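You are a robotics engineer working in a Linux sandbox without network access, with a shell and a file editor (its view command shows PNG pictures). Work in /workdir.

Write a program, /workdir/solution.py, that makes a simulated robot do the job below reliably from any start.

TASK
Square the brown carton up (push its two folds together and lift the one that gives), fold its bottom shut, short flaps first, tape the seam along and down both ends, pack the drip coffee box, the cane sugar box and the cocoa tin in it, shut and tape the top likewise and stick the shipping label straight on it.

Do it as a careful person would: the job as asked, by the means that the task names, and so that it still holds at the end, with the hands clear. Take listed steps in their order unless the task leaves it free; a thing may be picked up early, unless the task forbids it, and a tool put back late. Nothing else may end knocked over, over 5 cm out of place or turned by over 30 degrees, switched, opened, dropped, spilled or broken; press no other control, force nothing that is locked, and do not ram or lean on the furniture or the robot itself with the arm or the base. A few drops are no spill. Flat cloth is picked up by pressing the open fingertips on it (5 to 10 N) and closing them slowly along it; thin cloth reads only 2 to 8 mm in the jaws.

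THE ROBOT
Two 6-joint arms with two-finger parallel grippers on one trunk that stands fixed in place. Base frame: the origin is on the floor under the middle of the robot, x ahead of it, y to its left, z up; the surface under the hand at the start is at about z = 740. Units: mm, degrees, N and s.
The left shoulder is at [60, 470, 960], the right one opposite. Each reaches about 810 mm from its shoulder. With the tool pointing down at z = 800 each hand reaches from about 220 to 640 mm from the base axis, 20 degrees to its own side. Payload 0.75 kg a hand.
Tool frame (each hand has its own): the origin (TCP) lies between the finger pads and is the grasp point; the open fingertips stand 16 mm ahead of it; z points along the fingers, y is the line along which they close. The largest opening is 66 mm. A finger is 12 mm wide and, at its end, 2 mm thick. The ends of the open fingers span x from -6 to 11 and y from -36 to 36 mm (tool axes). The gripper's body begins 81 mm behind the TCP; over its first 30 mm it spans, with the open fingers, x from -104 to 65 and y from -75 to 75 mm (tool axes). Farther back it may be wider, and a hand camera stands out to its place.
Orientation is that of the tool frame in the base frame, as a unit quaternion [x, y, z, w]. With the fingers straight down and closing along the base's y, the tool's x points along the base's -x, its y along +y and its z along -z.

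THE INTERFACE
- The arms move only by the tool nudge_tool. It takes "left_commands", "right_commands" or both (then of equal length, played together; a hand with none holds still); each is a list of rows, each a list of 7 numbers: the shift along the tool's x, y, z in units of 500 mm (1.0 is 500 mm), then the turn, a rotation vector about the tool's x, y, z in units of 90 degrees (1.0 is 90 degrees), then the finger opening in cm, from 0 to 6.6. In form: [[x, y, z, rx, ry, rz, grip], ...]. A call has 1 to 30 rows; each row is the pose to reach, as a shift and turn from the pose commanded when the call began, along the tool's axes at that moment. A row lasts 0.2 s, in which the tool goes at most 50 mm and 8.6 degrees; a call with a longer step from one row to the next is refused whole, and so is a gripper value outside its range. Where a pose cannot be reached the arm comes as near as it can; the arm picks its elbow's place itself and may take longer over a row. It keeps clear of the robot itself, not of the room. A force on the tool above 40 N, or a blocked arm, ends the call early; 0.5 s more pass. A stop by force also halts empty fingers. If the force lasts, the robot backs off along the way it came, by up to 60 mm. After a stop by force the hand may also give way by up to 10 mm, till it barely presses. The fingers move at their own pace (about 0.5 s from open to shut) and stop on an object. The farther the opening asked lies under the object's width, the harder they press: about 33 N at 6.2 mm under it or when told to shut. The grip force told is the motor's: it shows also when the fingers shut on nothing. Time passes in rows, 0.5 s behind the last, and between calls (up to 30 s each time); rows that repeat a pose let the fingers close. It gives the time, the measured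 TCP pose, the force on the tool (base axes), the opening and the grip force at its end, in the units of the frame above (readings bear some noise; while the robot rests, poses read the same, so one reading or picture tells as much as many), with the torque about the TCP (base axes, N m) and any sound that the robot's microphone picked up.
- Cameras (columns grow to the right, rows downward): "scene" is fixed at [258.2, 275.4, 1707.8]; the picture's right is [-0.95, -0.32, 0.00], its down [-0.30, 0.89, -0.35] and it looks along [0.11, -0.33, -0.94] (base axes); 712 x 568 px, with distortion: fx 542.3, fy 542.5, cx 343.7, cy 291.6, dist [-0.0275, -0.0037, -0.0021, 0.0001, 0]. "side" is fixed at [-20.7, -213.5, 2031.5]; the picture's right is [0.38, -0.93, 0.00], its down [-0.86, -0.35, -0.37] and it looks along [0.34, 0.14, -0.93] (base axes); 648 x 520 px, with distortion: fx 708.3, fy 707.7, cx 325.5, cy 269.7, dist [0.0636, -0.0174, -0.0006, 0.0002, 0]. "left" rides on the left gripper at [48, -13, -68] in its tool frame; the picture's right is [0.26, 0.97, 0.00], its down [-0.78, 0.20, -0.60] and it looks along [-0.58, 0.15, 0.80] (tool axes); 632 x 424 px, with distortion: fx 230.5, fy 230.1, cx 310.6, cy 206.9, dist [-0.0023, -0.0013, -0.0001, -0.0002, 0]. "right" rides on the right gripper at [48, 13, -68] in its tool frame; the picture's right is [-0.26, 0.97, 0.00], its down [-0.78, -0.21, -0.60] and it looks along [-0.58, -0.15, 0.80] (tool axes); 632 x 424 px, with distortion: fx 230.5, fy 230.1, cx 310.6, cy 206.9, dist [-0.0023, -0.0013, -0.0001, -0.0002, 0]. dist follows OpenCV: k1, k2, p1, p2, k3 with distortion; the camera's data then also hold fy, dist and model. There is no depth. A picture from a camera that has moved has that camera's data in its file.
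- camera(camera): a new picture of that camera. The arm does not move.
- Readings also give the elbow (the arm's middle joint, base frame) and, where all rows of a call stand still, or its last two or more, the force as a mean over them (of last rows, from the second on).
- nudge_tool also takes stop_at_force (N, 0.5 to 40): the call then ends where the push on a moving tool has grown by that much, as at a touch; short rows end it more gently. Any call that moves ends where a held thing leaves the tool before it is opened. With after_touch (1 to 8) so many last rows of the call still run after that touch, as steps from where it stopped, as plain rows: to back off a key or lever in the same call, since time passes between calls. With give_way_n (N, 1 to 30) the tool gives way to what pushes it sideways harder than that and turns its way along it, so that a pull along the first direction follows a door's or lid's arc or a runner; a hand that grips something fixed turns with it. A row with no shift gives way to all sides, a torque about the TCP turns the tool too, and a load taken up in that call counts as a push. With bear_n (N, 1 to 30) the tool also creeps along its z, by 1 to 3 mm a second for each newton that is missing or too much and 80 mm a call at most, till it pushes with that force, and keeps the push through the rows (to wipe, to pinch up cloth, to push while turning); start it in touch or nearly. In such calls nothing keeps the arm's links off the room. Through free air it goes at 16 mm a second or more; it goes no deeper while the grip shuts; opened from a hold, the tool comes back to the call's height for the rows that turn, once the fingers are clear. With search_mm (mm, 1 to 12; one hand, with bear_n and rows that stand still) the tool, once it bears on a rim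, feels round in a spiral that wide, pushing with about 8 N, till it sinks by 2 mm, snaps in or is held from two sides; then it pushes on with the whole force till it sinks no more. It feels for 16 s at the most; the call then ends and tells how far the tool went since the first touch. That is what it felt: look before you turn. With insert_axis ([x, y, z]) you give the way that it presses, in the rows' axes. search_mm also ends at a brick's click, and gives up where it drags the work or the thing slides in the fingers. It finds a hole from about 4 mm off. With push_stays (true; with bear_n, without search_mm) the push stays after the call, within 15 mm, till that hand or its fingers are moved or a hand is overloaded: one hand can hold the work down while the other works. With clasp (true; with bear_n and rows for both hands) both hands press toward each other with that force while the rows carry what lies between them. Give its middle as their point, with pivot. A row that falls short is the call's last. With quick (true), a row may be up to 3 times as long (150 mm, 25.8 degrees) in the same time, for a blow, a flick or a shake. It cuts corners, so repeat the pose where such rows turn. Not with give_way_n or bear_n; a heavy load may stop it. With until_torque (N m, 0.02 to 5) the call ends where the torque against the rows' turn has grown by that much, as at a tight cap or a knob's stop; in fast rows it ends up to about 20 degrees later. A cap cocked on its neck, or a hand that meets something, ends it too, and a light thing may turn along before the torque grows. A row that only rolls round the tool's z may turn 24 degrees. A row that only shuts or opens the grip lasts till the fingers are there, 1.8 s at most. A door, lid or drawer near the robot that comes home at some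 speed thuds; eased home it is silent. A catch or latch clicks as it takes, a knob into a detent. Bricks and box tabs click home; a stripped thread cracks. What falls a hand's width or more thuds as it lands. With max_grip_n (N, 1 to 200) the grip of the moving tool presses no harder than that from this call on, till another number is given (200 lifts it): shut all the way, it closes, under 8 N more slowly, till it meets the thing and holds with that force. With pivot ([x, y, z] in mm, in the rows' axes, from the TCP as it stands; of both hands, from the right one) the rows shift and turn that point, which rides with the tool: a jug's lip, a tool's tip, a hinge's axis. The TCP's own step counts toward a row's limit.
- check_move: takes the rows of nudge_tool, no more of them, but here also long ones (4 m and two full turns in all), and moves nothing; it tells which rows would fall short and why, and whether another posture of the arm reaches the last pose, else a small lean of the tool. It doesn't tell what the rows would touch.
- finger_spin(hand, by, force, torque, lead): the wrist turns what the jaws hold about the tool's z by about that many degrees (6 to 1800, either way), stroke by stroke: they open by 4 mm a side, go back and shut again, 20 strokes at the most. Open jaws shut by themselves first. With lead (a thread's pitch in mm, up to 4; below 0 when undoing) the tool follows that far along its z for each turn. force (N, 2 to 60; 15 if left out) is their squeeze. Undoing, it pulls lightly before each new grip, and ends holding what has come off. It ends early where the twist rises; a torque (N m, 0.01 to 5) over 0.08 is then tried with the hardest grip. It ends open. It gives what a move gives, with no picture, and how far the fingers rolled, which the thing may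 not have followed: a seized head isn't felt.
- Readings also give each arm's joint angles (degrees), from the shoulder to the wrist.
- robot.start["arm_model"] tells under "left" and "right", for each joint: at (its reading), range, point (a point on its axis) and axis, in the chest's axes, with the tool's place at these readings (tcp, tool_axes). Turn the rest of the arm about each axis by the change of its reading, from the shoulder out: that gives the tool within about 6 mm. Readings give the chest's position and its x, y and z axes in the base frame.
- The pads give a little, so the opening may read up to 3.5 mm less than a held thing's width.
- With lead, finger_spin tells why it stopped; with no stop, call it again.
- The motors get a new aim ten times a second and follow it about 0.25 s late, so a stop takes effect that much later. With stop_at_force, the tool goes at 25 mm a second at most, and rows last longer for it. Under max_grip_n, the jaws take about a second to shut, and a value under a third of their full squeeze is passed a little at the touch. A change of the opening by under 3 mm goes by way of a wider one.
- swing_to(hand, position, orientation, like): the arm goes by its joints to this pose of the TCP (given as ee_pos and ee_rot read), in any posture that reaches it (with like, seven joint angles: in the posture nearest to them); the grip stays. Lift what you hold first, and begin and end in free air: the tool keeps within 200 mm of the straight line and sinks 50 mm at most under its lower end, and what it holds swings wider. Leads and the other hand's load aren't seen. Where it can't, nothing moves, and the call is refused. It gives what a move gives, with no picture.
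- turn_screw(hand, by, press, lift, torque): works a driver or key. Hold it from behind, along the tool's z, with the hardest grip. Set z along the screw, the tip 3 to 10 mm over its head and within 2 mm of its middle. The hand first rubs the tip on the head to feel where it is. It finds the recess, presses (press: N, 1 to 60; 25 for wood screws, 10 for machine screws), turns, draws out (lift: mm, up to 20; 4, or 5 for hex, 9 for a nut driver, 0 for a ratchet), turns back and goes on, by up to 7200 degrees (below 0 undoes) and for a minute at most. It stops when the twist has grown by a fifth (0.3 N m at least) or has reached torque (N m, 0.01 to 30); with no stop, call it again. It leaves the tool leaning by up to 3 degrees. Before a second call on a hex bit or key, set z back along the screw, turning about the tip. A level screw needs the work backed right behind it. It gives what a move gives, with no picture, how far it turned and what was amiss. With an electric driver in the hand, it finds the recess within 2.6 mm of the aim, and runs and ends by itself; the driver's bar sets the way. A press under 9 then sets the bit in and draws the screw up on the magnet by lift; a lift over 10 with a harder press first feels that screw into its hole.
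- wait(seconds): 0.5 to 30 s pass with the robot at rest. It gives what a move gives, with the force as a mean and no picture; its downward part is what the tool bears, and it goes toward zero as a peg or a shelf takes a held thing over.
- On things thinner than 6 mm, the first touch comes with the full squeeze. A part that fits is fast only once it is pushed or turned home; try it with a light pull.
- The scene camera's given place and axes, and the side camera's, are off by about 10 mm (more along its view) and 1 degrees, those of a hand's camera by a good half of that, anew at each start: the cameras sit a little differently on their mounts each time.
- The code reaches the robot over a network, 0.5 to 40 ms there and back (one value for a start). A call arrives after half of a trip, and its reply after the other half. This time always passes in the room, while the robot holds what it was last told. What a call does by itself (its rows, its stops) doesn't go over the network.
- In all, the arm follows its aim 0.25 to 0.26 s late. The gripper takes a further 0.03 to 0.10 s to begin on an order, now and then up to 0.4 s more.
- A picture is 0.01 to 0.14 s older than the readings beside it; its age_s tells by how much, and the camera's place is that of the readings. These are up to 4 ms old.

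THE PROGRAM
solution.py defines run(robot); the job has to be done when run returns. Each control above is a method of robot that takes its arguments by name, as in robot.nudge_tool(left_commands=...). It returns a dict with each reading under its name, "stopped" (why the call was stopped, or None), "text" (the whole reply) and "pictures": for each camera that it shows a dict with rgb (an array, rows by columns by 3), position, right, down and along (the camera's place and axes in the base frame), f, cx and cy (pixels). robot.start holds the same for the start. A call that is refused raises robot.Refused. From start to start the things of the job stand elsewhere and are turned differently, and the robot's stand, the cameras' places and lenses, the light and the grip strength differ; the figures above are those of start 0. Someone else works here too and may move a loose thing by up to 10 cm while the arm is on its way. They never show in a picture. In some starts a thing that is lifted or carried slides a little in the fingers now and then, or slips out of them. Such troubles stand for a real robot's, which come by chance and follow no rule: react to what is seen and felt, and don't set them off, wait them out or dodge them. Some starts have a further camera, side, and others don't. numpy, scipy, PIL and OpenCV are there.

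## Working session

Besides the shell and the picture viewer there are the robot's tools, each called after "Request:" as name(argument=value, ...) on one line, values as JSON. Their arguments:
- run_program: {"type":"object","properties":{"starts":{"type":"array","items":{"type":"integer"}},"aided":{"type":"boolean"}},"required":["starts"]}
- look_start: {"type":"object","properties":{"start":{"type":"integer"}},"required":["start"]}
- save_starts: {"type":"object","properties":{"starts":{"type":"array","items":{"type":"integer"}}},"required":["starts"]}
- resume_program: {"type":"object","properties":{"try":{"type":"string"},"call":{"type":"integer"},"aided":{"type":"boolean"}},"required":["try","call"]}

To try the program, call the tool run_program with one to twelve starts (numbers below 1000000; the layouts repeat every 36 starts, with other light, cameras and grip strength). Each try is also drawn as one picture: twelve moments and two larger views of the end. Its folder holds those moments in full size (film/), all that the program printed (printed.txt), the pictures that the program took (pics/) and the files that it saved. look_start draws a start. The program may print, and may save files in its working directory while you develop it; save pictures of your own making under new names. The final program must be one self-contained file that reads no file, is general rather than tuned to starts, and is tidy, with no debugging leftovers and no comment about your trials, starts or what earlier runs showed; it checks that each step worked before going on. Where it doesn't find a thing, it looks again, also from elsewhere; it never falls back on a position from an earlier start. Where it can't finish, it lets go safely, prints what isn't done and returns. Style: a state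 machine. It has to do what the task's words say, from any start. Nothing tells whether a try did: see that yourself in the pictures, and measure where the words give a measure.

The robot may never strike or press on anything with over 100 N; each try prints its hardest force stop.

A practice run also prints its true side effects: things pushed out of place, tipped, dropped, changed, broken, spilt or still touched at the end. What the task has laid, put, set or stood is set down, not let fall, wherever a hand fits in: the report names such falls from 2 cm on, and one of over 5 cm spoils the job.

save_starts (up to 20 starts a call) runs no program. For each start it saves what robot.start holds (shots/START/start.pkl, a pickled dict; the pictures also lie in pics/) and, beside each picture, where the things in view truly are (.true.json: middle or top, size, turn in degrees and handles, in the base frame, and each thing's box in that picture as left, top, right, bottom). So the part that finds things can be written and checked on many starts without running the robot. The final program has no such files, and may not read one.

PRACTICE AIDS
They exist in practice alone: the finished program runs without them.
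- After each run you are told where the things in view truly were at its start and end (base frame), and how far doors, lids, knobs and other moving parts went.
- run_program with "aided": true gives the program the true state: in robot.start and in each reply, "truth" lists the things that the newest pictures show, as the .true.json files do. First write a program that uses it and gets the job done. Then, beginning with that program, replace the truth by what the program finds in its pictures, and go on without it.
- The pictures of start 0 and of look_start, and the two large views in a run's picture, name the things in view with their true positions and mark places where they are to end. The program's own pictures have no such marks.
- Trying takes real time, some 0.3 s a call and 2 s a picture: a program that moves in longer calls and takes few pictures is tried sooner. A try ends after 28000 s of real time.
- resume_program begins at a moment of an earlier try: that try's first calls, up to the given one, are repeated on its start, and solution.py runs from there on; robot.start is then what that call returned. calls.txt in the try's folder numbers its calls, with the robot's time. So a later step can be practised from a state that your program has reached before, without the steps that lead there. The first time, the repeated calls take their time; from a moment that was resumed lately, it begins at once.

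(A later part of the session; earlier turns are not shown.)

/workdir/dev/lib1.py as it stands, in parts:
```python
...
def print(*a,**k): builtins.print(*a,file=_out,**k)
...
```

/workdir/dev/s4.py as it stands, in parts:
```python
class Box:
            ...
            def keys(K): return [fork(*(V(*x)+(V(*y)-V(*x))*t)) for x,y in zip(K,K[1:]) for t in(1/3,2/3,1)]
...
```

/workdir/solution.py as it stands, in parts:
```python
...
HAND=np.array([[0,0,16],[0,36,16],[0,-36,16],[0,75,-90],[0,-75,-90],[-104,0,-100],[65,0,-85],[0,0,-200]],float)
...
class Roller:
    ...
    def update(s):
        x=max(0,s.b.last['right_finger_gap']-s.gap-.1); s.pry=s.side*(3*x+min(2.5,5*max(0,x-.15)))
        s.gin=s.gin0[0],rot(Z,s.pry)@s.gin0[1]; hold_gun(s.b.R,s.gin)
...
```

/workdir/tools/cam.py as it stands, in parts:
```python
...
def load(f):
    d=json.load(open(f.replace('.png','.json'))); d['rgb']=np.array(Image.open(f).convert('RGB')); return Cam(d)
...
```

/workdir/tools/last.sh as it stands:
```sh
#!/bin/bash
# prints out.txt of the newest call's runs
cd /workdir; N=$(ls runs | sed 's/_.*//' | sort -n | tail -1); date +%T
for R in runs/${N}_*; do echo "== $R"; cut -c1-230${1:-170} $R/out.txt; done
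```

```bash
cd /workdir; cat dev/s3.py dev/s4.py; cat dev/e16.py
```

```text
def arc(a,c,n,half,zh,r,heading,pitch,roll,ths,f=0,off=0):
    """waypoints of a tip on the outer face of the flap that lies toward n from the middle c"""
    out=[]
    for th,f,off in np.broadcast(ths,f,off):
        co,si=cs(th); m=n*co+Z*si; P=c*V(1,1,0)+n*(half-r*si)+Z*(zh+r*co)+m*(3+off)
        out.append(way(a,P,pitched(heading(th,P),pitch(th),roll),0,-f*m))
    return out
def raised(w,d): return (w[0]+d,*w[1:])
def inplane(h): return lambda t,P:head(P-SH[h])
def trace(b,l,r,i,j): return b.play(b.L.line(*l[i],step=15)+l[i+1:j],b.R.line(*r[i],step=15)+r[i+1:j])
def shortflaps(b,c,u,zh,top=152,r=48):
    L,R=b.L,b.R; L.tip=R.tip=V(0,0,16); hd=head(u); pitch=lambda t:I(t,[0,90,150],[28,45,75])
    ths=np.r_[0,0,np.linspace(5,top,20),np.arange(top-10,79,-10)]; f=np.minimum(5,ths/15)*(np.arange(len(ths))<22); off=np.r_[35,3,ths[2:]*0]
    l,r=arc(L,c,-u,106.7,zh,r,inplane('left'),pitch,0,ths,f,off),arc(R,c,u,106.7,zh,r,lambda t,P:hd+180-I(t,[60,130],[20,5]),pitch,180,ths,f,off)
    enter(b,[[raised(l[0],70*Z)]+l],[[raised(r[0],70*Z)]+r])
    trace(b,l,r,0,1); trace(b,l,r,1,2); b.show('at',end=''); cstate(b)
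    for i in range(2,22,5): trace(b,l,r,i,i+5); b.show('%.0f'%ths[i+4],end=''); cstate(b)
    b.wait(10); cstate(b,'held')
    trace(b,l,r,22,99); b.play(L.by(80*Z-40*u),R.by(80*Z+40*u)); cstate(b,'free')
def fork(a,c,u,zh,ths,f,off,side,r=55,g=32):
    """the flap to the left of u stands between the fingers; side 1 pushes it in, -1 out"""
    a.tip=V(0,side*g/2,16); v=np.cross(Z,u); out=[]
    for th,f,off in np.broadcast(ths,f,off):
        co,si=cs(th); m=side*(v*co+Z*si); P=c*V(1,1,0)+v*(76.7-r*si)+Z*(zh+r*co)+m*2+v*side*off-22*u
        if side>0 and th<0: P=P+v*(75-r)*-si
        hd=head(P-SH['left']) if a.h=='left' else head(u)-12
        out.append(way(a,P,pitched(hd,I(th,[20,70],[58,42]),I(th,[20,60],[0,-45])),g,-f*m))
    return out
def splay(b,c,u,zh,top=-72):
    ths=np.r_[0,np.linspace(0,top,11),np.linspace(top+10,-25,4)]; f=np.minimum(3,-ths/12)*(np.arange(16)<12); off=np.r_[14,ths[1:]*0]
    P=[fork(a,c,s*u,zh,ths,f,off,-1) for a,s in((b.L,1),(b.R,-1))]
    l,r=enter(b,*[[[raised(p[0],60*Z)]+p+[raised(p[-1],70*Z)]] for p in P])
    for i in(0,1,2): trace(b,l,r,i,i+1)
    b.show('at',end=''); cstate(b); trace(b,l,r,3,8); b.show('',end=''); cstate(b); trace(b,l,r,8,13); b.show('',end=''); cstate(b); b.wait(5)
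    trace(b,l,r,13,17); trace(b,l,r,17,18); cstate(b,'free')
def longflaps(b,c,u,zh,th0=-33,press=10):
    L,R=b.L,b.R; v=np.cross(Z,u); top=c*V(1,1,0)+zh*Z
    ths=np.r_[th0,np.linspace(th0,90,17)]; f=np.minimum(4.5,(ths-th0)/10); off=np.r_[15,ths[1:]*0]
    P=[fork(a,c,s*u,zh,ths,f,off,1) for a,s in((b.L,1),(b.R,-1))]
    l,r=enter(b,*[[[raised(p[0],60*Z)]+p] for p in P])
    for i in(0,1,2): trace(b,l,r,i,i+1)
    b.show('at',end=''); cstate(b)
    for i in range(3,19,4): trace(b,l,r,i,i+4); b.show('%.0f'%ths[i+2],end=''); cstate(b)
    b.play(L.line(F=-5*Z),R.line(F=-8*Z)); b.wait(3); cstate(b)
    L.tip=V(0,33,16); b.play(L.to(top+v*40+Z*22-u*30,g=66,F=(0,0,0),step=8)); cstate(b,'left off')
    b.play(L.to(top+v*33+Z*15-u*35,pitched(head(top-SH['left']),42,0),step=8)); L.tip=V(0,0,16)
    b.play(L.to(top+Z*5-u*35,step=8)); b.play(L.line(F=-press*Z)); b.show('hold',end=''); cstate(b)
    b.play(right=R.by(70*Z+30*u,F=(0,0,0))); b.show('hold',end=''); cstate(b)
def clasp_path(a,keys,f,r0,e=108):
    """keys: (centre, heading, turn, pitch)"""
    P=[]; s=-SG[a.h]
    for y,z in zip(keys,keys[1:]):
        n=math.ceil(max(np.linalg.norm(z[0]-y[0])/20,*[abs(z[k]-y[k])/5 for k in(1,2,3)],1))
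        for k in range(len(P)>0,n+1):
            c,hd,r,p=[x+(w-x)*k/n for x,w in zip(y,z)]; u=s*V(*cs(hd),0); co=cs(s*r+r0)[0]
            P.append(way(a,c-e*u,pitched(head(u),0,s*r+r0)@rot(Y,p*co/max(co*co,.5)),66,f*u))
    u0,u1=(unit(P[k][3]) for k in(0,-1)); free=lambda w,d:(w[0]+d,w[1],66,np.zeros(3))
    return [free(P[0],-45*u0+70*Z),free(P[0],-42*u0),free(P[0],0),*P,free(P[-1],0),free(P[-1],-35*u1),free(P[-1],-45*u1+200*Z)]
def spare(h,path): return max([room(h,path,q) for q in iks(h,*path[0][:2])]+[-999])
def turnover(b,options,f=15):
    """options: (keys, rolls the left hand may begin with, rolls for the right)"""
    L,R=b.L,b.R; L.tip=R.tip=V(0,0,16); best=-1e9
    for keys,*rolls in options:
        c=[max(((spare(a.h,p),r0,p) for r0 in rs for p in[clasp_path(a,keys,f,r0)]),key=lambda x:x[0]) for a,rs in zip((L,R),rolls)]
        m=min(c[0][0],c[1][0]); print('cross',[(round(x[0]),x[1]) for x in c])
        if m>best: best,paths=m,[[x[2]] for x in c]
    l,r=enter(b,*paths); n=len(l)
    for i in range(4): trace(b,l,r,i,i+1)
    b.show('clasp',end=''); cstate(b)
    for i in range(4,n-3,10): trace(b,l,r,i,min(i+10,n-3)); b.show('carry',end=''); cstate(b)
    for i in range(n-3,n): trace(b,l,r,i,i+1)
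    cstate(b,'free')
def pose(b,c,H):
    if DRY: return c,V(*cs(H),0)
    b.look('scene'); b.wait(.5); side(b); b.wait(.5); c,u,v,w=frame(b); assert abs(w[2])>.95; v=v*np.sign(np.cross(u,v)[2]); hd=(head(u)+head(v)-90)/2; print(c,head(u),head(v)-90)
    return c,V(*cs(hd),0)

def side(b):
    if 'side' in b.r.start.get('pictures',{}) or getattr(b,'has_side',False): b.look('side')
    else: b.look('scene')
class Box:
    def __init__(s,c,u,rim): s.c=V(c[0],c[1],rim); s.u=u; s.v=np.cross(Z,u)
    def at(s,u,v,z): return s.c+u*s.u+v*s.v+z*Z
def hand(a,P,tip,hd,pitch,roll,g,F=(0,0,0)):
    """pose with the tool's point tip at P; hd None: in the arm's own plane"""
    p=P
    for _ in range(3):
        R=pitched(head(p-SH[a.h]) if hd is None else hd,pitch,roll); p=P-R@tip
    return p,R,g,np.asarray(F,float)
def ends(b,B):
    return (b.L,-1,None),(b.R,1,head(B.u)+180-12)
def run2(b,l,r,i,j,tag=''):
    b.play(l and b.L.line(*l[i],step=15)+l[i+1:j],r and b.R.line(*r[i],step=15)+r[i+1:j]); b.show(tag,end=''); cstate(b)
def shut(b,B,top=114,r=48,p=31):
    P=[]
    for a,e,hd in ends(b,B):
        alt=[]
        for flip in(0,180):
            k=-1 if flip else 1; mid=V(0,0,16); a.tip=mid; out=-e*B.v
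            def short(th,off=0):
                co,si=cs(th); m=e*B.u*co+Z*si
                return hand(a,B.at(e*(106.7-r*si),0,r*co)+m*(3+off),mid,hd,I(th,[0,90,114],[28,40,48]),flip,40,-m*min(4,th/20)*(off==0))
            def fork(u,bi,zi,th,rr,pitch,fi,fo):
                """inner tip at (bi,zi), outer tip on the long flap"""
                co,si=cs(th); bo,zo=76.7-rr*si+2*co,3.5+rr*co+2*si; db,dn=bo-bi,(zo-zi)/cs(pitch)[0]
                return hand(a,B.at(e*u,-e*(bi+bo)/2,(zi+zo)/2),mid,hd,pitch,flip+math.degrees(math.atan2(dn,db)),np.clip(math.hypot(db,dn)-3,0,66),-fi*Z-fo*out)
            def inner(u,z,ro,fi=0,fo=0): return hand(a,B.at(e*u,-e*25,z),V(0,-k*34,16),hd,p,flip+ro,66,-fi*Z-fo*out)
            def keys(K): return [fork(*(V(*x)+(V(*y)-V(*x))*t)) for x,y in zip(K,K[1:]) for t in(1/3,2/3,1)]
            w=[raised(short(0,35),70*Z),short(0,35),short(0,3)]+[short(t) for t in np.linspace(5,top,14)]      #0..16
            w+=[short(t,1) for t in(105,90,75,60)]+[hand(a,B.at(e*140,0,50),mid,hd,p,flip,66)]                #17..21
            w+=[inner(140,50,10),inner(70,45,10),inner(70,20,10),inner(70,-3,15,2)]                           #22..25
            w+=[inner(70,-3,x,I(x,[30,78],[2,3.5]),I(x,[30,50,78],[0,2.8,3.6])) for x in np.linspace(21,78,11)]   #26..36
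            w+=keys([(53,25,-3,38,64,p,4,3.6),(56,22,-3,52,60,p,5,3.3),(58,18,-3,66,58,p,5,3)])                #37..42
            w+=[inner(70,-3,88,2,2),inner(100,20,85),inner(150,55,60),inner(150,110,0)]                        #43..46
            def long(th,off=0):
                co,si=cs(th); m=out*co+Z*si; rr=I(th,[30,90],[58,48])
                return hand(a,B.at(e*25,-e*(76.7-rr*si),3.5+rr*co)+m*(3+off),mid,hd,52,flip,0,-m*I(th,[25,60,90],[1,5.5,8])*(off==0))
            w+=[raised(long(25,25),50*Z),long(25,18)]+[long(t) for t in np.linspace(25,90,14)]+[long(90,20),long(90,70)]   #47,48,49..62,63,64
            alt.append(w)
        P.append(alt)
    l,r=enter(b,*P)
    for i,j,t in((0,1,''),(1,2,''),(2,3,'at'),(3,17,'short')): run2(b,l,r,i,j,t)
    b.wait(4)
    for i,j,t in((17,21,'back'),(21,22,''),(22,23,''),(23,24,'over'),(24,26,'down'),(26,31,'roll'),(31,37,'roll'),(37,40,'pinch'),(40,43,'pinch')): run2(b,l,r,i,j,t)
    b.wait(8)
    for i in range(43,49): run2(b,l,r,i,i+1,'out')
    for i,j in((49,53),(53,58),(58,63)): run2(b,l,r,i,j,'long')
    b.wait(8); run2(b,l,r,63,65,'free'); b.play(right=b.R.by(40*Z+100*B.u))
def straddle(b,B,f=10):
    a=b.L; k=lambda z,F=0:hand(a,B.at(-40,0,z),V(0,0,16),None,45,0,66,-F*Z)
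    for w in(k(75),k(35,2),k(6,f)): b.play(a.line(*w,step=8)); b.show('hold',end=''); cstate(b)
def run(robot):
    b=resume(robot,'033_start120',68)
    try:
        c2=V(368,-63,866.5); H=-54; b.things=[]
        for a in(b.L,b.R): joints(b,a.h,a.q.copy())
        c,u=pose(b,c2,H); cstate(b); straddle(b,Box(c,u,913),7); c,u=pose(b,c2,H)
        assert DRY or min(b.T[f'brown carton {s} bottom flap']['now'] for s in('front','back'))>80
        B=Box(c,u,913); b.things=[(B.c,head(u),(108,78),925)]
        print(b.T['red tape gun']); gin,w=pick_gun(b); tape(b,B,gin); put_gun(b,w); b.look('right'); b.wait(.5); print(b.T['red tape gun'])
        c,u=pose(b,c2,H); hd=head(u); c3=V(385,-70,795)
        rs=(-160,-135,-45,-20,0,20,45,135,160,180); turnover(b,[([(c,hd,0,15),(c+55*Z,-65,0,10),(c3*V(1,1,0)+921*Z,-65,k,10),(c3-Z,-56,k,25)],rs,rs) for k in(180,-180)]); b.look('scene'); side(b); b.wait(.5); cstate(b)
    finally: finish(b)
```

```bash
cd /workdir; cat dev/s5.py dev/e14.py; cat tools/dry.py tools/out.sh tools/ends.py; ls runs | tail -20
```

```text
GRIP=V(-197,36,0); GUNW=V(-130,45,0)
def gunaxes(t,psi):
    co,si=cs(psi); gx=-t*co-Z*si; gy=-t*si+Z*co; return np.column_stack([gx,gy,np.cross(gx,gy)])
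def seam_path(B,down=55):
    """roller centre, lean, outward normal"""
    t=-B.u; e=108.5; r=12; P=[]
    at=lambda s,h:B.c+t*s+Z*(h+5.2)
    for h in np.linspace(-down,0,6): P.append((at(-e-r,h),118,-t))
    for a in(22,45,68): co,si=cs(a); P.append((at(-e-r*co,r*si),118,-t*co+Z*si))
    for s in np.linspace(-e,e,19): P.append((at(s,r),I(s,[-e,-20,e-10],[118,105,42]),Z))
    for a in(22,45,68): co,si=cs(a); P.append((at(e+r*si,r*co),42,t*si+Z*co))
    for h in np.linspace(0,-down,6): P.append((at(e+r,h),42,t))
    return P
def held(p,G,gin,F=(0,0,0)): return p+G@gin[0],G@gin[1],0,np.asarray(F,float)
def gun_true(b,guess):
    g=b.now['red tape gun']; c=V(*g['centre']); h=V(*g['handles'][0])
    def res(x):
        R=Rot.from_rotvec(x).as_matrix()@guess
        return np.r_[c+R@V(-93.3,-17.2,0)-h,100*(R[:,2]@guess[:,1])]
    R=Rot.from_rotvec(least_squares(res,np.zeros(3)).x).as_matrix()@guess
    return c+R@V(141.5,-50.5,0),R
def gunin(b,gin,tag=''):
    if DRY or 'red tape gun' not in b.now: return gin
    p,R=b.pose('right'); o,G=gun_true(b,R@pitched(0,90,180).T); new=G.T@(p-o),G.T@R
    print('  gun',tag,'roller',o,'tcp in gun',new[0],'turn',rvec(new[1]@pitched(0,90,180).T),b.last['right_finger_gap'],[ (n,t) for n,t in b.now.items() if 'tape' in n and 'gun' not in n]); return new
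def hold_gun(a,gin): a.tip=-gin[1].T@gin[0]; a.load=(gin[1].T@(GUNW-gin[0]),3.5)
def gun_lift(o,G,gin,roll=72):
    w=[held(o,G,gin)]; G=rot(Z,90); o=V(545,-470,o[2])-G@GRIP; e=V(-108,113,-29)
    for r in np.linspace(0,roll,11): A=G@rot(X,-r); w.append(held(o+G@e-A@e+Z*(2+r/30),A,gin))
    w.append(raised(w[-1],V(10,0,60)))
    w.append((V(520,-470,1060),pitched(0,0,0),0,np.zeros(3)))
    return w
def gshow(b,tag):
    if DRY: return
    b.look('right'); b.wait(.5); g=b.now.get('red tape gun')
    if not g: print('  no gun'); return
    p,R=b.pose('right'); c=R.T@(V(*g['centre'])-p); h=R.T@(V(*g['handles'][0])-p); d=c-h
    print('  ',tag,'h',h,'pivot %.1f'%math.degrees(math.atan2(d[2],d[0])),'inplane %.1f'%math.degrees(math.asin(d[1]/np.linalg.norm(d))),b.last['right_finger_gap'],b.last['right_gripper_force'])
def pick_gun(b):
    g=b.T['red tape gun']; G=rot(Z,g['yaw']); o=V(*g['centre'])+G@V(141.5,-50.5,0); a=b.R; a.tip=V(0,0,16)
    gin=(GRIP+V(0,0,-10),rot(Z,4.5)@pitched(0,90,180)); w=gun_lift(o,G,gin); op=lambda k,d:(k[0]+d*Z,k[1],44,k[3])
    r,=enter(b,right=[[op(w[0],130),op(w[0],40),op(w[0],10)]+w])
    for i in range(3): b.play(right=a.line(*r[i],step=15))
    b.play(right=a.line(*op(w[0],-11),step=5)); z=b.at('right')[2]; print('table at',z)
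    w=gun_lift(o+Z*(0 if DRY else z-740),G,gin); r=r[:3]+w
    b.play(right=a.line(*op(w[0],0),n=3))
    b.play(right=a.line(g=0,n=5)); b.play(right=a.line(*r[4],step=15)); run2(b,None,r,5,15,'rolled'); hold_gun(a,gin)
    for i in(15,16): run2(b,None,r,i,i+1,'lift')
    gshow(b,'lift')
    gunin(b,gin); return (GRIP+V(0,0,-3),gin[1]),w

class Roller:
    """the gun's roller in the seam's plane: along, height, lean, push along, push down"""
    def __init__(s,b,B,gin):
        s.b,s.B,s.gin0,s.t=b,B,gin,-B.u; s.top=B.c+5.5*Z; s.gap=b.last['right_finger_gap']; s.side=-1; s.off=np.zeros(3); s.key=None; s.slope=0; s.trim=0; s.update()
    def update(s):
        x=max(0,s.b.last['right_finger_gap']-s.gap-.1); s.pry=s.side*(3*x+min(2.5,5*max(0,x-.15)))
        s.gin=s.gin0[0],rot(Z,s.pry)@s.gin0[1]; hold_gun(s.b.R,s.gin)
    @property
    def at(s):
        d=s.b.at('right')+s.off-s.top
        return V(d@s.t,d[2])
    def true(s):
        p,R=s.b.pose('right'); o,G=gun_true(s.b,R@pitched(0,90,180).T); o=o-s.top
        return o@s.t,o[2],o@s.B.v,math.degrees(math.atan2(-G[2,0],-G[:,0]@s.t))
    def go(s,tag,*K,n=2,step=10):
        b=s.b; a=b.R; P=[]; b.heard=[]
        for y in K:
            x=V(*(y if s.key is None else s.key)); y=V(*y); s.key=y; m=max(n,math.ceil(max(np.hypot(*(y-x)[:2])/step,abs(y[2]-x[2])/4)))
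            for k in range(1,m+1): al,h,psi,fs,fz=x+(y-x)*k/m; P.append(held(s.top-s.off+s.t*al+Z*h-s.B.v*(s.slope*cs(psi)[0]+s.trim),gunaxes(s.t,psi),s.gin,fs*s.t-fz*Z))
        b.play(right=a.line(*P[0],step=12)+P[1:]); s.update(); s.trim=np.clip(.7*s.trim+.3*(b.at('right')-a.P)@s.B.v,-10,10)
        if DRY: b.show(tag)
        elif 'red tape gun' in b.now:
            print(b.n,tag,'true %.0f %.0f v %.0f psi %.0f'%s.true(),'est %.0f %.0f'%tuple(s.at),'want',*np.round(s.key).astype(int),'M %.2f'%(V(*b.last['right_ft_torque'])@s.B.v),'pry %.1f'%s.pry,*b.heard)
        return b.heard
    def fix(s,axis,value):
        d=s.at[axis]-value; s.off=s.off-(s.t,Z)[axis]*d; return d
    def settle(s,axis,key):
        for _ in range(6):
            s.go('settle',key)
            if abs(s.fix(axis,key[axis]))<2: return True
    def run(s,along,psi,f):
        for _ in range(3):
            s.go('run',(along,12,psi,.5,f))
            if s.at[0]>along-8: return s.fix(1,12)
            s.key=(*s.at,psi,0,f); s.go('climb',(s.at[0],24,psi,0,0),(s.at[0]+16,24,psi,0,0),(s.at[0]+16,12,psi,0,f))
        raise RuntimeError('stuck')
    def follow(s,axis,sense,keys):
        """roll on till the surface falls away; how far it fell"""
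        fell=0
        for key,armed in keys:
            s.go('roll',key); d=max(0,sense*s.fix(axis,key[axis]))
            if armed and(d>3.5 or d+fell>5): return d+fell
            fell=d if d>1.2 else 0
        return 6
def tape(b,B,gin,p0=145,p1=28,fw=4,ft=5):
    a=b.R; e=120.5; h0=-56; r=Roller(b,B,gin); rise=lambda d:math.sqrt(144-max(0,12-d)**2); v=[]
    for key in((-e-5,45,p0,0,0),):
        r.go('hover',key); b.look('left'); b.wait(.5); v.append(0 if DRY else r.true()[2]-(b.at('right')-r.top)@B.v)
    r.off=r.off+B.v*(v[0]+2); print('lateral',v)
    r.go('before',(-e-35,30,p0,0,0),(-e-35,h0,p0,0,0),step=20); r.go('near',(-e-12,h0,p0,0,0)); r.settle(0,(-e,h0,p0,2.5,0))
    d=r.follow(0,1,[((-e,h,p0,4,-.7),h>-28) for h in range(h0,40,8)])
    r.fix(0,-e+d); r.fix(1,rise(d)); r.key=(*r.at,*r.key[2:])
    r.go('upright',(-110,19,p0,0,0),(-106,19,122,0,0),(-97,19,100,0,0)); r.settle(1,(-97,12,98,.5,4.5)); b.look('left')
    for s in(-83,-65,-42,-20): r.run(s,90,ft)
    L=b.L; mid=V(0,0,16); hd=head(B.u)-58
    b.play(L.line(*hand(L,B.at(-55,0,40),mid,None,45,0,66),step=12)); cstate(b,'left off')
    b.play(L.line(*hand(L,B.at(-70,90,60),mid,hd,32,0,0))); b.play(L.line(*hand(L,B.at(0,62,25),mid,hd,32,0,0))); b.play(L.line(*hand(L,B.at(0,62,6),mid,hd,32,0,0,-10*Z),step=6)); b.show('pin',end=''); cstate(b); b.look('left')
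    for s,psi in((5,76),(30,60),(55,44),(78,p1)): r.run(s,psi,ft)
    d=r.follow(1,-1,[((s,12,p1,1,ft),s>85) for s in range(84,150,6)])
    r.fix(1,12-d); r.fix(0,108.5+rise(d)); r.key=(*r.at,*r.key[2:])
    r.go('round',(e+5,4,p1,0,1),(e+5,-4,p1,0,0)); r.side=1; r.update(); r.settle(0,(e,-9,p1,-3,0))
    for h in(-9,-20,-32,-44,-56): r.go('down',(e,h,p1,-fw,.5)); r.fix(0,e)
    for psi in range(p1+6,60,6):
        if 'snap' in r.go('cut',(e,h,psi,-4,0)): break
    else:
        r.go('span',(e+5,h,p1,0,0),(e+5,h-24,p1,0,0)); h-=24
        for psi in range(p1+6,60,6):
            if 'snap' in r.go('cut',(e,h,psi,-2,0)): break
    r.go('away',(e+40,h,psi,0,0)); r.go('away',(e+50,70,70,0,0),step=20)
    b.play(L.by(60*Z,F=(0,0,0),g=66)); cstate(b)
def put_gun(b,w):
    a=b.R; b.play(right=a.line(a.p+V(150,-350,0),pitched(30,0,0))); w=w[::-1]; b.play(right=a.line(*w[0])); run2(b,None,w,1,2,'down'); a.load=None; a.tip=V(0,0,16)
    run2(b,None,w,2,13,'laid'); run2(b,None,w,13,14,'back'); b.play(right=a.line(g=44,n=4)); b.play(right=a.by(130*Z))
def run(robot):
    b=Bot(robot)
    try:
        u,hd,z=toggle(b)
        if ang(b)<6: return
        overbend(b,u,hd,z,135,40); side(b); b.wait(1); cstate(b)
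        c,u,vv,w=frame(b); hd=head(u); print(c,u,vv,w)
        c2=V(390,-55,866.5); H=-56; b.things=[(c,hd,(125,127),895)]; b.play(b.L.by(-30*u+60*Z),b.R.by(30*u+60*Z))
        turnover(b,[(c+10*Z,hd,0,30),(c+105*Z,hd,0,10),((c+c2)/2*V(1,1,0)+915*Z,(hd+H)/2,-45,0),(c2+50*Z,H,-90,5),(c2-Z,H,-90,10)])
        c,u=pose(b,c2,H); b.things=[(c,head(u),(108,78),993)]
        shut(b,Box(c,u,913)); c,u=pose(b,c2,H); straddle(b,Box(c,u,913)); c,u=pose(b,c2,H)
        assert DRY or min(b.T[f'brown carton {s} bottom flap']['now'] for s in('front','back'))>80
        B=Box(c,u,912); b.things=[(B.c,head(u),(108,78),925)]
        gin=pick_gun(b); S=seam_path(B); a=b.R
        p,psi,n=S[0]; b.play(right=a.line(*held(p+n*40,gunaxes(-B.u,psi),gin))); gshow(b,'before'); gin=gunin(b,gin,'before'); hold_gun(a,gin)
        W=[held(p,gunaxes(-B.u,psi),gin,-n*(2+3*n[2])) for p,psi,n in S]
        b.play(right=a.line(*W[0][:3],step=8)); b.show('at wall',end=''); cstate(b); b.play(right=a.line(*W[0],n=4)); b.wait(1.5); b.show('press',end=''); cstate(b); gshow(b,'press'); gunin(b,gin)
        if not DRY and b.last['right_finger_gap']<5: return
        for i,j in((1,6),(6,10),(10,16)):
            run2(b,None,W,i,j,'tape'); b.look('left'); side(b); b.wait(.5); gunin(b,gin)
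    finally: finish(b)
"""dry run of solution.py: tools/dry.py TRY CALL  (kinematics only, truth frozen)"""
import sys,pickle,builtins
src=open('/workdir/solution.py').read(); G={}
exec(src,G); G['DRY']=True
class Fake:
    dry=True
    def __init__(s,start): s.start=start
    def __getattr__(s,n): return lambda **k:dict(stopped=None,text='',pictures={k.get('camera'):None})
start={}
if len(sys.argv)>2:
    for k,a,r in pickle.load(open(f'/workdir/runs/{sys.argv[1]}/log.pkl','rb')):
        start.update(r)
        if k==int(sys.argv[2]): break
else:
    start=pickle.load(open(f'/workdir/shots/{sys.argv[1]}/start.pkl','rb'))
    start['truth']=pickle.load(open(f'/workdir/runs/013_start84/log.pkl','rb'))[0][2]['truth']
def show(s,tag='',hs='lr',end=''):
    builtins.print(f'[{s.n}] {tag:8s}',*[f"{h[0]} {a.q.round().astype(int)} {getattr(a,'worst',0):.0f}" for h,a in s.arm.items()])
    for a in s.arm.values(): a.worst=0
G['Bot'].show=show; G['cstate']=lambda *a:None
G['run'](Fake(start))
cd /workdir; tools/last.sh | grep -v LIMIT | tail -n +${1:-1} | sed -E 's/([lr]) \[[^]]*\] e/\1 e/g; s/ +/ /g; s/\[ /[/g; s/ rw=[0-9]+//' | cut -c1-${2:-260}
import sys,glob
from PIL import Image
import numpy as np
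d=sorted(glob.glob('runs/*'))[-1]
a=Image.open(sorted(glob.glob(d+'/pics/*side.png'))[-1]).convert('RGB').crop((180,110,400,330)).resize((550,550),Image.LANCZOS)
a=Image.fromarray(np.clip((np.array(a)-40.)*1.6,0,255).astype('uint8'))
b=Image.open(sorted(glob.glob(d+'/pics/*left.png'))[-1]).crop((190,80,440,330)).resize((550,550),Image.LANCZOS)
m=Image.new('RGB',(1100,550)); m.paste(a,(0,0)); m.paste(b,(550,0)); m.save('view/a.png')
027_start84
028_start84
029_start84
030_start84
031_start84
032_start84
033_start12
033_start120
033_start48
034_start12
035_start120
036_start120
037_start120
038_start120
039_start120
040_start120
041_start120
042_start120
043_start120
044_start120
```

```bash
cd /workdir; tail -25 runs/044_start120/calls.txt | cut -c1-200; tail -22 runs/044_start120/out.txt | cut -c1-200; python3 - <<'E'
import pickle
L=pickle.load(open('runs/044_start120/log.pkl','rb'))
for k,a,r in L:
    if k in (168,169): print(k, r['text'][:900]); print(r.keys())
E
```

```text
157 242.9 s camera
158 243.9 s wait
159 243.9 s camera
160 245.0 s wait
161 245.0 s camera
162 246.0 s wait
163 251.6 s swing_to
164 253.6 s swing_to
165 255.2 s swing_to
166 256.9 s swing_to
167 257.9 s nudge_tool
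168 259.4 s nudge_tool
169 260.1 s nudge_tool
170 261.4 s nudge_tool
171 264.2 s nudge_tool
172 266.7 s nudge_tool
173 269.3 s nudge_tool
174 271.8 s nudge_tool
175 273.6 s nudge_tool
176 274.3 s nudge_tool
177 275.0 s nudge_tool
178 278.4 s nudge_tool
179 278.4 s camera
180 278.4 s camera
181 279.4 s wait
144 cut true 125 -60 v -3 psi 41 est 119 -54 want 120 -56 40 -4 0 M 0.81 pry 8.5
145 cut true 124 -62 v -2 psi 47 est 119 -56 want 120 -56 46 -4 0 M 0.86 pry 8.8
146 cut true 126 -60 v -4 psi 53 est 125 -56 want 120 -56 52 -4 0 M 0.83 pry 10.3 snap
147 away true 165 -58 v -5 psi 53 est 163 -53 want 160 -56 52 0 0 M 0.31 pry 10.3
148 away true 177 67 v -2 psi 71 est 173 72 want 170 70 70 0 0 M 0.20 pry 10.3
 <> [ 300 -102  866] -56.0 90 bbf=90 btf=1 fbf=90 lbf=90 lw=89 rbf=90 rw=89
[152] down l [418.3 -27.3 987.8] e[ 0.5 -3.3  8.8] F[ 3  0 -2] r [ 500.3 -282.9  952.6] e[-2.4 -0.3  1. ] F[ 1  1 -1] <> [ 300 -102  866] -56.0 90 bbf=90 btf=1 fbf=90 lbf=90 lw=89 rbf=90 rw=89
[153] laid l [418.2 -27.7 988.8] e[ 0.4 -3.7  9.8] F[ 2 -1 -2] r [ 545.7 -475.1  746.3] e[ 0.7 -5.1  1.3] F[-4 -1  1] <> [ 300 -102  866] -56.0 90 bbf=90 btf=1 fbf=90 lbf=90 lw=89 rbf=90 rw=89
[154] back l [418.2 -27.9 989.8] e[ 0.3 -3.9 10.8] F[ 1 -2  0] r [ 408.8 -482.4  746.3] e[ 3.9 -0.5  3.3] F[ 4  1 -2] <> [ 300 -102  866] -56.0 90 bbf=90 btf=1 fbf=90 lbf=90 lw=89 rbf=90 rw=89
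{'name': 'red tape gun', 'centre': [465.0, -456.0, 769.0], 'size': [307.0, 125.0, 58.0], 'yaw': 10.0, 'tilt': 0, 'foot_top_z': [740.0, 798.0], 'handles': [[376.0, -488.0, 769.0]]}
[363.6 -59.7 866. ] -55.85641334806225 -56.24399452928997
cross [(30, -135), (16, 160)]
cross [(30, 45), (16, -20)]
[170] clasp l [285.7  56.2 880.4] e[-17.7  26.3  14.4] F[-2  1  0] r [ 406.4 -139.   870.2] e[-17.5  10.2   4.2] F[ 4  2 -2] <> [288 -91 866] -55.0 90 bbf=90 fbf=90 ftf=1 lbf=90 lw=89 rbf=90 rw=89
[171] carry l [299.1  63.4 936.2] e[-23.1  27.2  15.2] F[-2  2  2] r [ 398.  -152.9  922.8] e[-15.4   6.6   1.8] F[-4  0  1] <> [287 -90 866] -56.0 90 bbf=90 btf=1 fbf=90 lbf=90 lw=89 rbf=90 rw=89
[172] carry l [306.6  61.3 938. ] e[-21.5  28.   17. ] F[ 1  0 -3] r [ 406.1 -153.5  921.9] e[-13.2   8.9   0.9] F[-5 -1  2] <> [287 -90 866] -56.0 90 bbf=90 btf=1 fbf=90 lbf=90 lw=89 rbf=90 rw=89
[173] carry l [311.   56.9 939.4] e[-23.   26.4  18.4] F[ 2 -2 -3] r [ 412.1 -156.4  924.1] e[-13.2   8.9   3.1] F[ 5  2 -2] <> [288 -90 866] -56.0 90 bbf=90 btf=1 fbf=90 lbf=90 lw=89 rbf=90 rw=89
[174] carry l [311.3  51.1 920.1] e[-25.9  24.2  17.2] F[-2  3  2] r [ 417.9 -155.5  904.2] e[-14.9  11.4   1.3] F[-5 -1  1] <> [289 -91 866] -56.0 90 bbf=90 btf=1 fbf=90 lbf=90 lw=89 rbf=90 rw=89
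[175] carry l [312.9  28.2 897.5] e[-11.7   8.6 103.5] F[-5 14 36] r [ 432.9 -156.6  819.8] e[-12.5   2.9  25.8] F[-2 -7  8] <> [ 315 -116  866] -47.0 90 bbf=90 fbf=90 ftf=3 lbf=90 lw=89 rbf=90 rw=89
 <free> [ 316 -112  866] -48.0 90 bbf=90 fbf=90 lbf=90 lw=89 rbf=90 rw=89
 <> [ 316 -112  866] -48.0 90 bbf=90 fbf=90 lbf=90 lw=89 rbf=90 rw=89
calls 181 t 279.4
168 time: 259.4
left_ee_pos: [268.5, 73.1, 880.6]
left_ee_rot: [0.571, -0.541, 0.616, -0.032]
left_contact_force: [-1.9, 5.8, 9.8]
left_ft_torque: [0.56, 0.92, -0.34]
left_finger_gap: 66.0
left_gripper_force: 0.0
left_joint angles: [77.2, 23.9, 0.0, 136.3, 41.7, -60.8, 120.1]
left_elbow: [98.5, 298.8, 1208.0]
left hand out of reach, approached as far as the arm can: row 5 (row 5: the arm would meet the robot's body; short by 5.0 mm and 0.0 degrees)
right_ee_pos: [455.8, -197.4, 871.4]
right_ee_rot: [0.278, 0.743, 0.401, -0.458]
right_contact_force: [-4.8, -1.8, 1.9]
right_ft_torque: [0.03, 0.09, 0.02]
right_finger_gap: 65.7
right_gripper_force: 0.1
right_joint angles: [11.9, 49.0, 0.0, 80.1, 68.0, 92.9, 27.5]
right_elbow: [319.7, -413.7, 1113.3]
left joints allow a turn about the tool's z of: [0.0, -10.0]
right joints allow a turn about the tool's z of: [140.0, -200.0]
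chest position: [-0.1,
dict_keys(['stopped', 'text', 'time', 'left_ee_pos', 'left_ee_rot', 'left_contact_force', 'left_ft_torque', 'left_finger_gap', 'left_gripper_force', 'left_joint angles', 'left_elbow', 'left hand out of reach, approached as far as the arm can', 'right_ee_pos', 'right_ee_rot', 'right_contact_force', 'right_ft_torque', 'right_finger_gap', 'right_gripper_force', 'right_joint angles', 'right_elbow', "left joints allow a turn about the tool's z of", "right joints allow a turn about the tool's z of", 'chest position', 'chest axes', 'truth'])
169 time: 260.1
left_ee_pos: [269.7, 71.4, 880.6]
left_ee_rot: [0.571, -0.541, 0.617, -0.032]
left_contact_force: [-2.1, 6.6, 8.6]
left_ft_torque: [0.46, 0.73, -0.3]
left_finger_gap: 66.0
left_gripper_force: 0.0
left_joint angles: [77.2, 24.1, 0.0, 135.9, 41.6, -60.8, 120.1]
left_elbow: [98.5, 298.8, 1208.0]
left hand out of reach, approached as far as the arm can: row 1 (row 1: the arm would meet the robot's body; short by 12.0 mm and 1.0 degrees)
right_ee_pos: [447.2, -184.6, 872.5]
right_ee_rot: [0.276, 0.744, 0.401, -0.458]
right_contact_force: [5.5, 1.3, -2.5]
right_ft_torque: [-0.07, 0.05, 0.05]
right_finger_gap: 65.7
right_gripper_force: 0.2
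right_joint angles: [13.6, 47.9, 0.0, 81.9, 69.1, 91.3, 27.0]
right_elbow: [312.9, -409.7, 1114.1]
left joints allow a turn about the tool's z of: [0.0, -10.0]
right joints allow a turn about the tool's z of: [140.0, -200.0]
chest position: [-0.1,
dict_keys(['stopped', 'text', 'time', 'left_ee_pos', 'left_ee_rot', 'left_contact_force', 'left_ft_torque', 'left_finger_gap', 'left_gripper_force', 'left_joint angles', 'left_elbow', 'left hand out of reach, approached as far as the arm can', 'right_ee_pos', 'right_ee_rot', 'right_contact_force', 'right_ft_torque', 'right_finger_gap', 'right_gripper_force', 'right_joint angles', 'right_elbow', "left joints allow a turn about the tool's z of", "right joints allow a turn about the tool's z of", 'chest position', 'chest axes', 'truth'])
```

```bash
cd /workdir; ls -ld --time-style=full-iso runs/03[2-5]* runs/04[2-4]* | awk '{print $7,$9}'; python3 - <<'E'
import pickle,builtins
src=open('solution.py').read(); G={}; exec(src,G); globals().update(G)
L=pickle.load(open('runs/044_start120/log.pkl','rb'))
for k,a,r in L:
    if k in (167,168,169,170):
        p,R=a['left']['cmd']; builtins.print(k,'cmd'); builtins.print((p+HAND@R.T).round())
        builtins.print([l for l in r['text'].split('\n') if 'reach' in l])
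E
ls runs/044_start120/film; ls -la --time-style=full-iso runs/044_start120/ 
```

```text
18:44:43.209338504 runs/032_start84
18:56:19.517362502 runs/033_start12
18:56:13.037362278 runs/033_start120
18:56:13.957362310 runs/033_start48
19:03:08.664620340 runs/034_start12
19:11:12.910274666 runs/035_start120
20:04:31.390384900 runs/042_start120
20:10:17.786396838 runs/043_start120
20:23:09.130423422 runs/044_start120
167 cmd
[[ 276.   66.  940.]
 [ 255.   51.  915.]
 [ 297.   80.  966.]
 [ 155.  103.  913.]
 [ 242.  163. 1019.]
 [ 228.  208.  899.]
 [ 179.   87. 1008.]
 [ 118.  204.  993.]]
[]
168 cmd
[[283.  60. 874.]
 [263.  45. 849.]
 [304.  75. 900.]
 [162.  96. 846.]
 [249. 159. 951.]
 [234. 202. 831.]
 [186.  82. 942.]
 [124. 197. 924.]]
["left hand out of reach, approached as far as the arm can: row 5 (row 5: the arm would meet the robot's body; short by 5.0 mm and 0.0 degrees)"]
169 cmd
[[307.  25. 875.]
 [286.  11. 849.]
 [328.  40. 900.]
 [186.  62. 846.]
 [272. 123. 953.]
 [259. 167. 833.]
 [210.  47. 942.]
 [148. 163. 925.]]
["left hand out of reach, approached as far as the arm can: row 1 (row 1: the arm would meet the robot's body; short by 12.0 mm and 1.0 degrees)"]
170 cmd
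[[312.  18. 888.]
 [292.   3. 862.]
 [332.  33. 913.]
 [191.  54. 856.]
 [276. 118. 962.]
 [265. 159. 840.]
 [214.  42. 952.]
 [153. 157. 931.]]
[]
00_125s.png
01_129s.png
02_136s.png
03_153s.png
04_171s.png
05_191s.png
06_201s.png
07_224s.png
08_244s.png
09_259s.png
10_278s.png
11_279s.png
total 2336
drwxr-xr-x  4 agent agent    4096 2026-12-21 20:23:09.130423422 +0000 .
drwxr-xr-x 66 agent agent    4096 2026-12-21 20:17:47.622412341 +0000 ..
-rw-r--r--  1 agent agent    3796 1970-01-01 00:00:00.000000000 +0000 calls.txt
drwxr-xr-x  2 agent agent    4096 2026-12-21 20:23:09.098423421 +0000 film
-rw-r--r--  1 agent agent 1296955 1970-01-01 00:00:00.000000000 +0000 film.png
-rw-r--r--  1 agent agent 1021462 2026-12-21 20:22:36.778422307 +0000 log.pkl
-rw-r--r--  1 agent agent    8064 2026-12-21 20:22:36.778422307 +0000 out.txt
drwxr-xr-x  2 agent agent    4096 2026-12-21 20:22:35.575941275 +0000 pics
-rw-r--r--  1 agent agent       0 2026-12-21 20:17:48.994714583 +0000 printed.txt
-rw-r--r--  1 agent agent   36945 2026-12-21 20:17:47.630764381 +0000 solution.py
```

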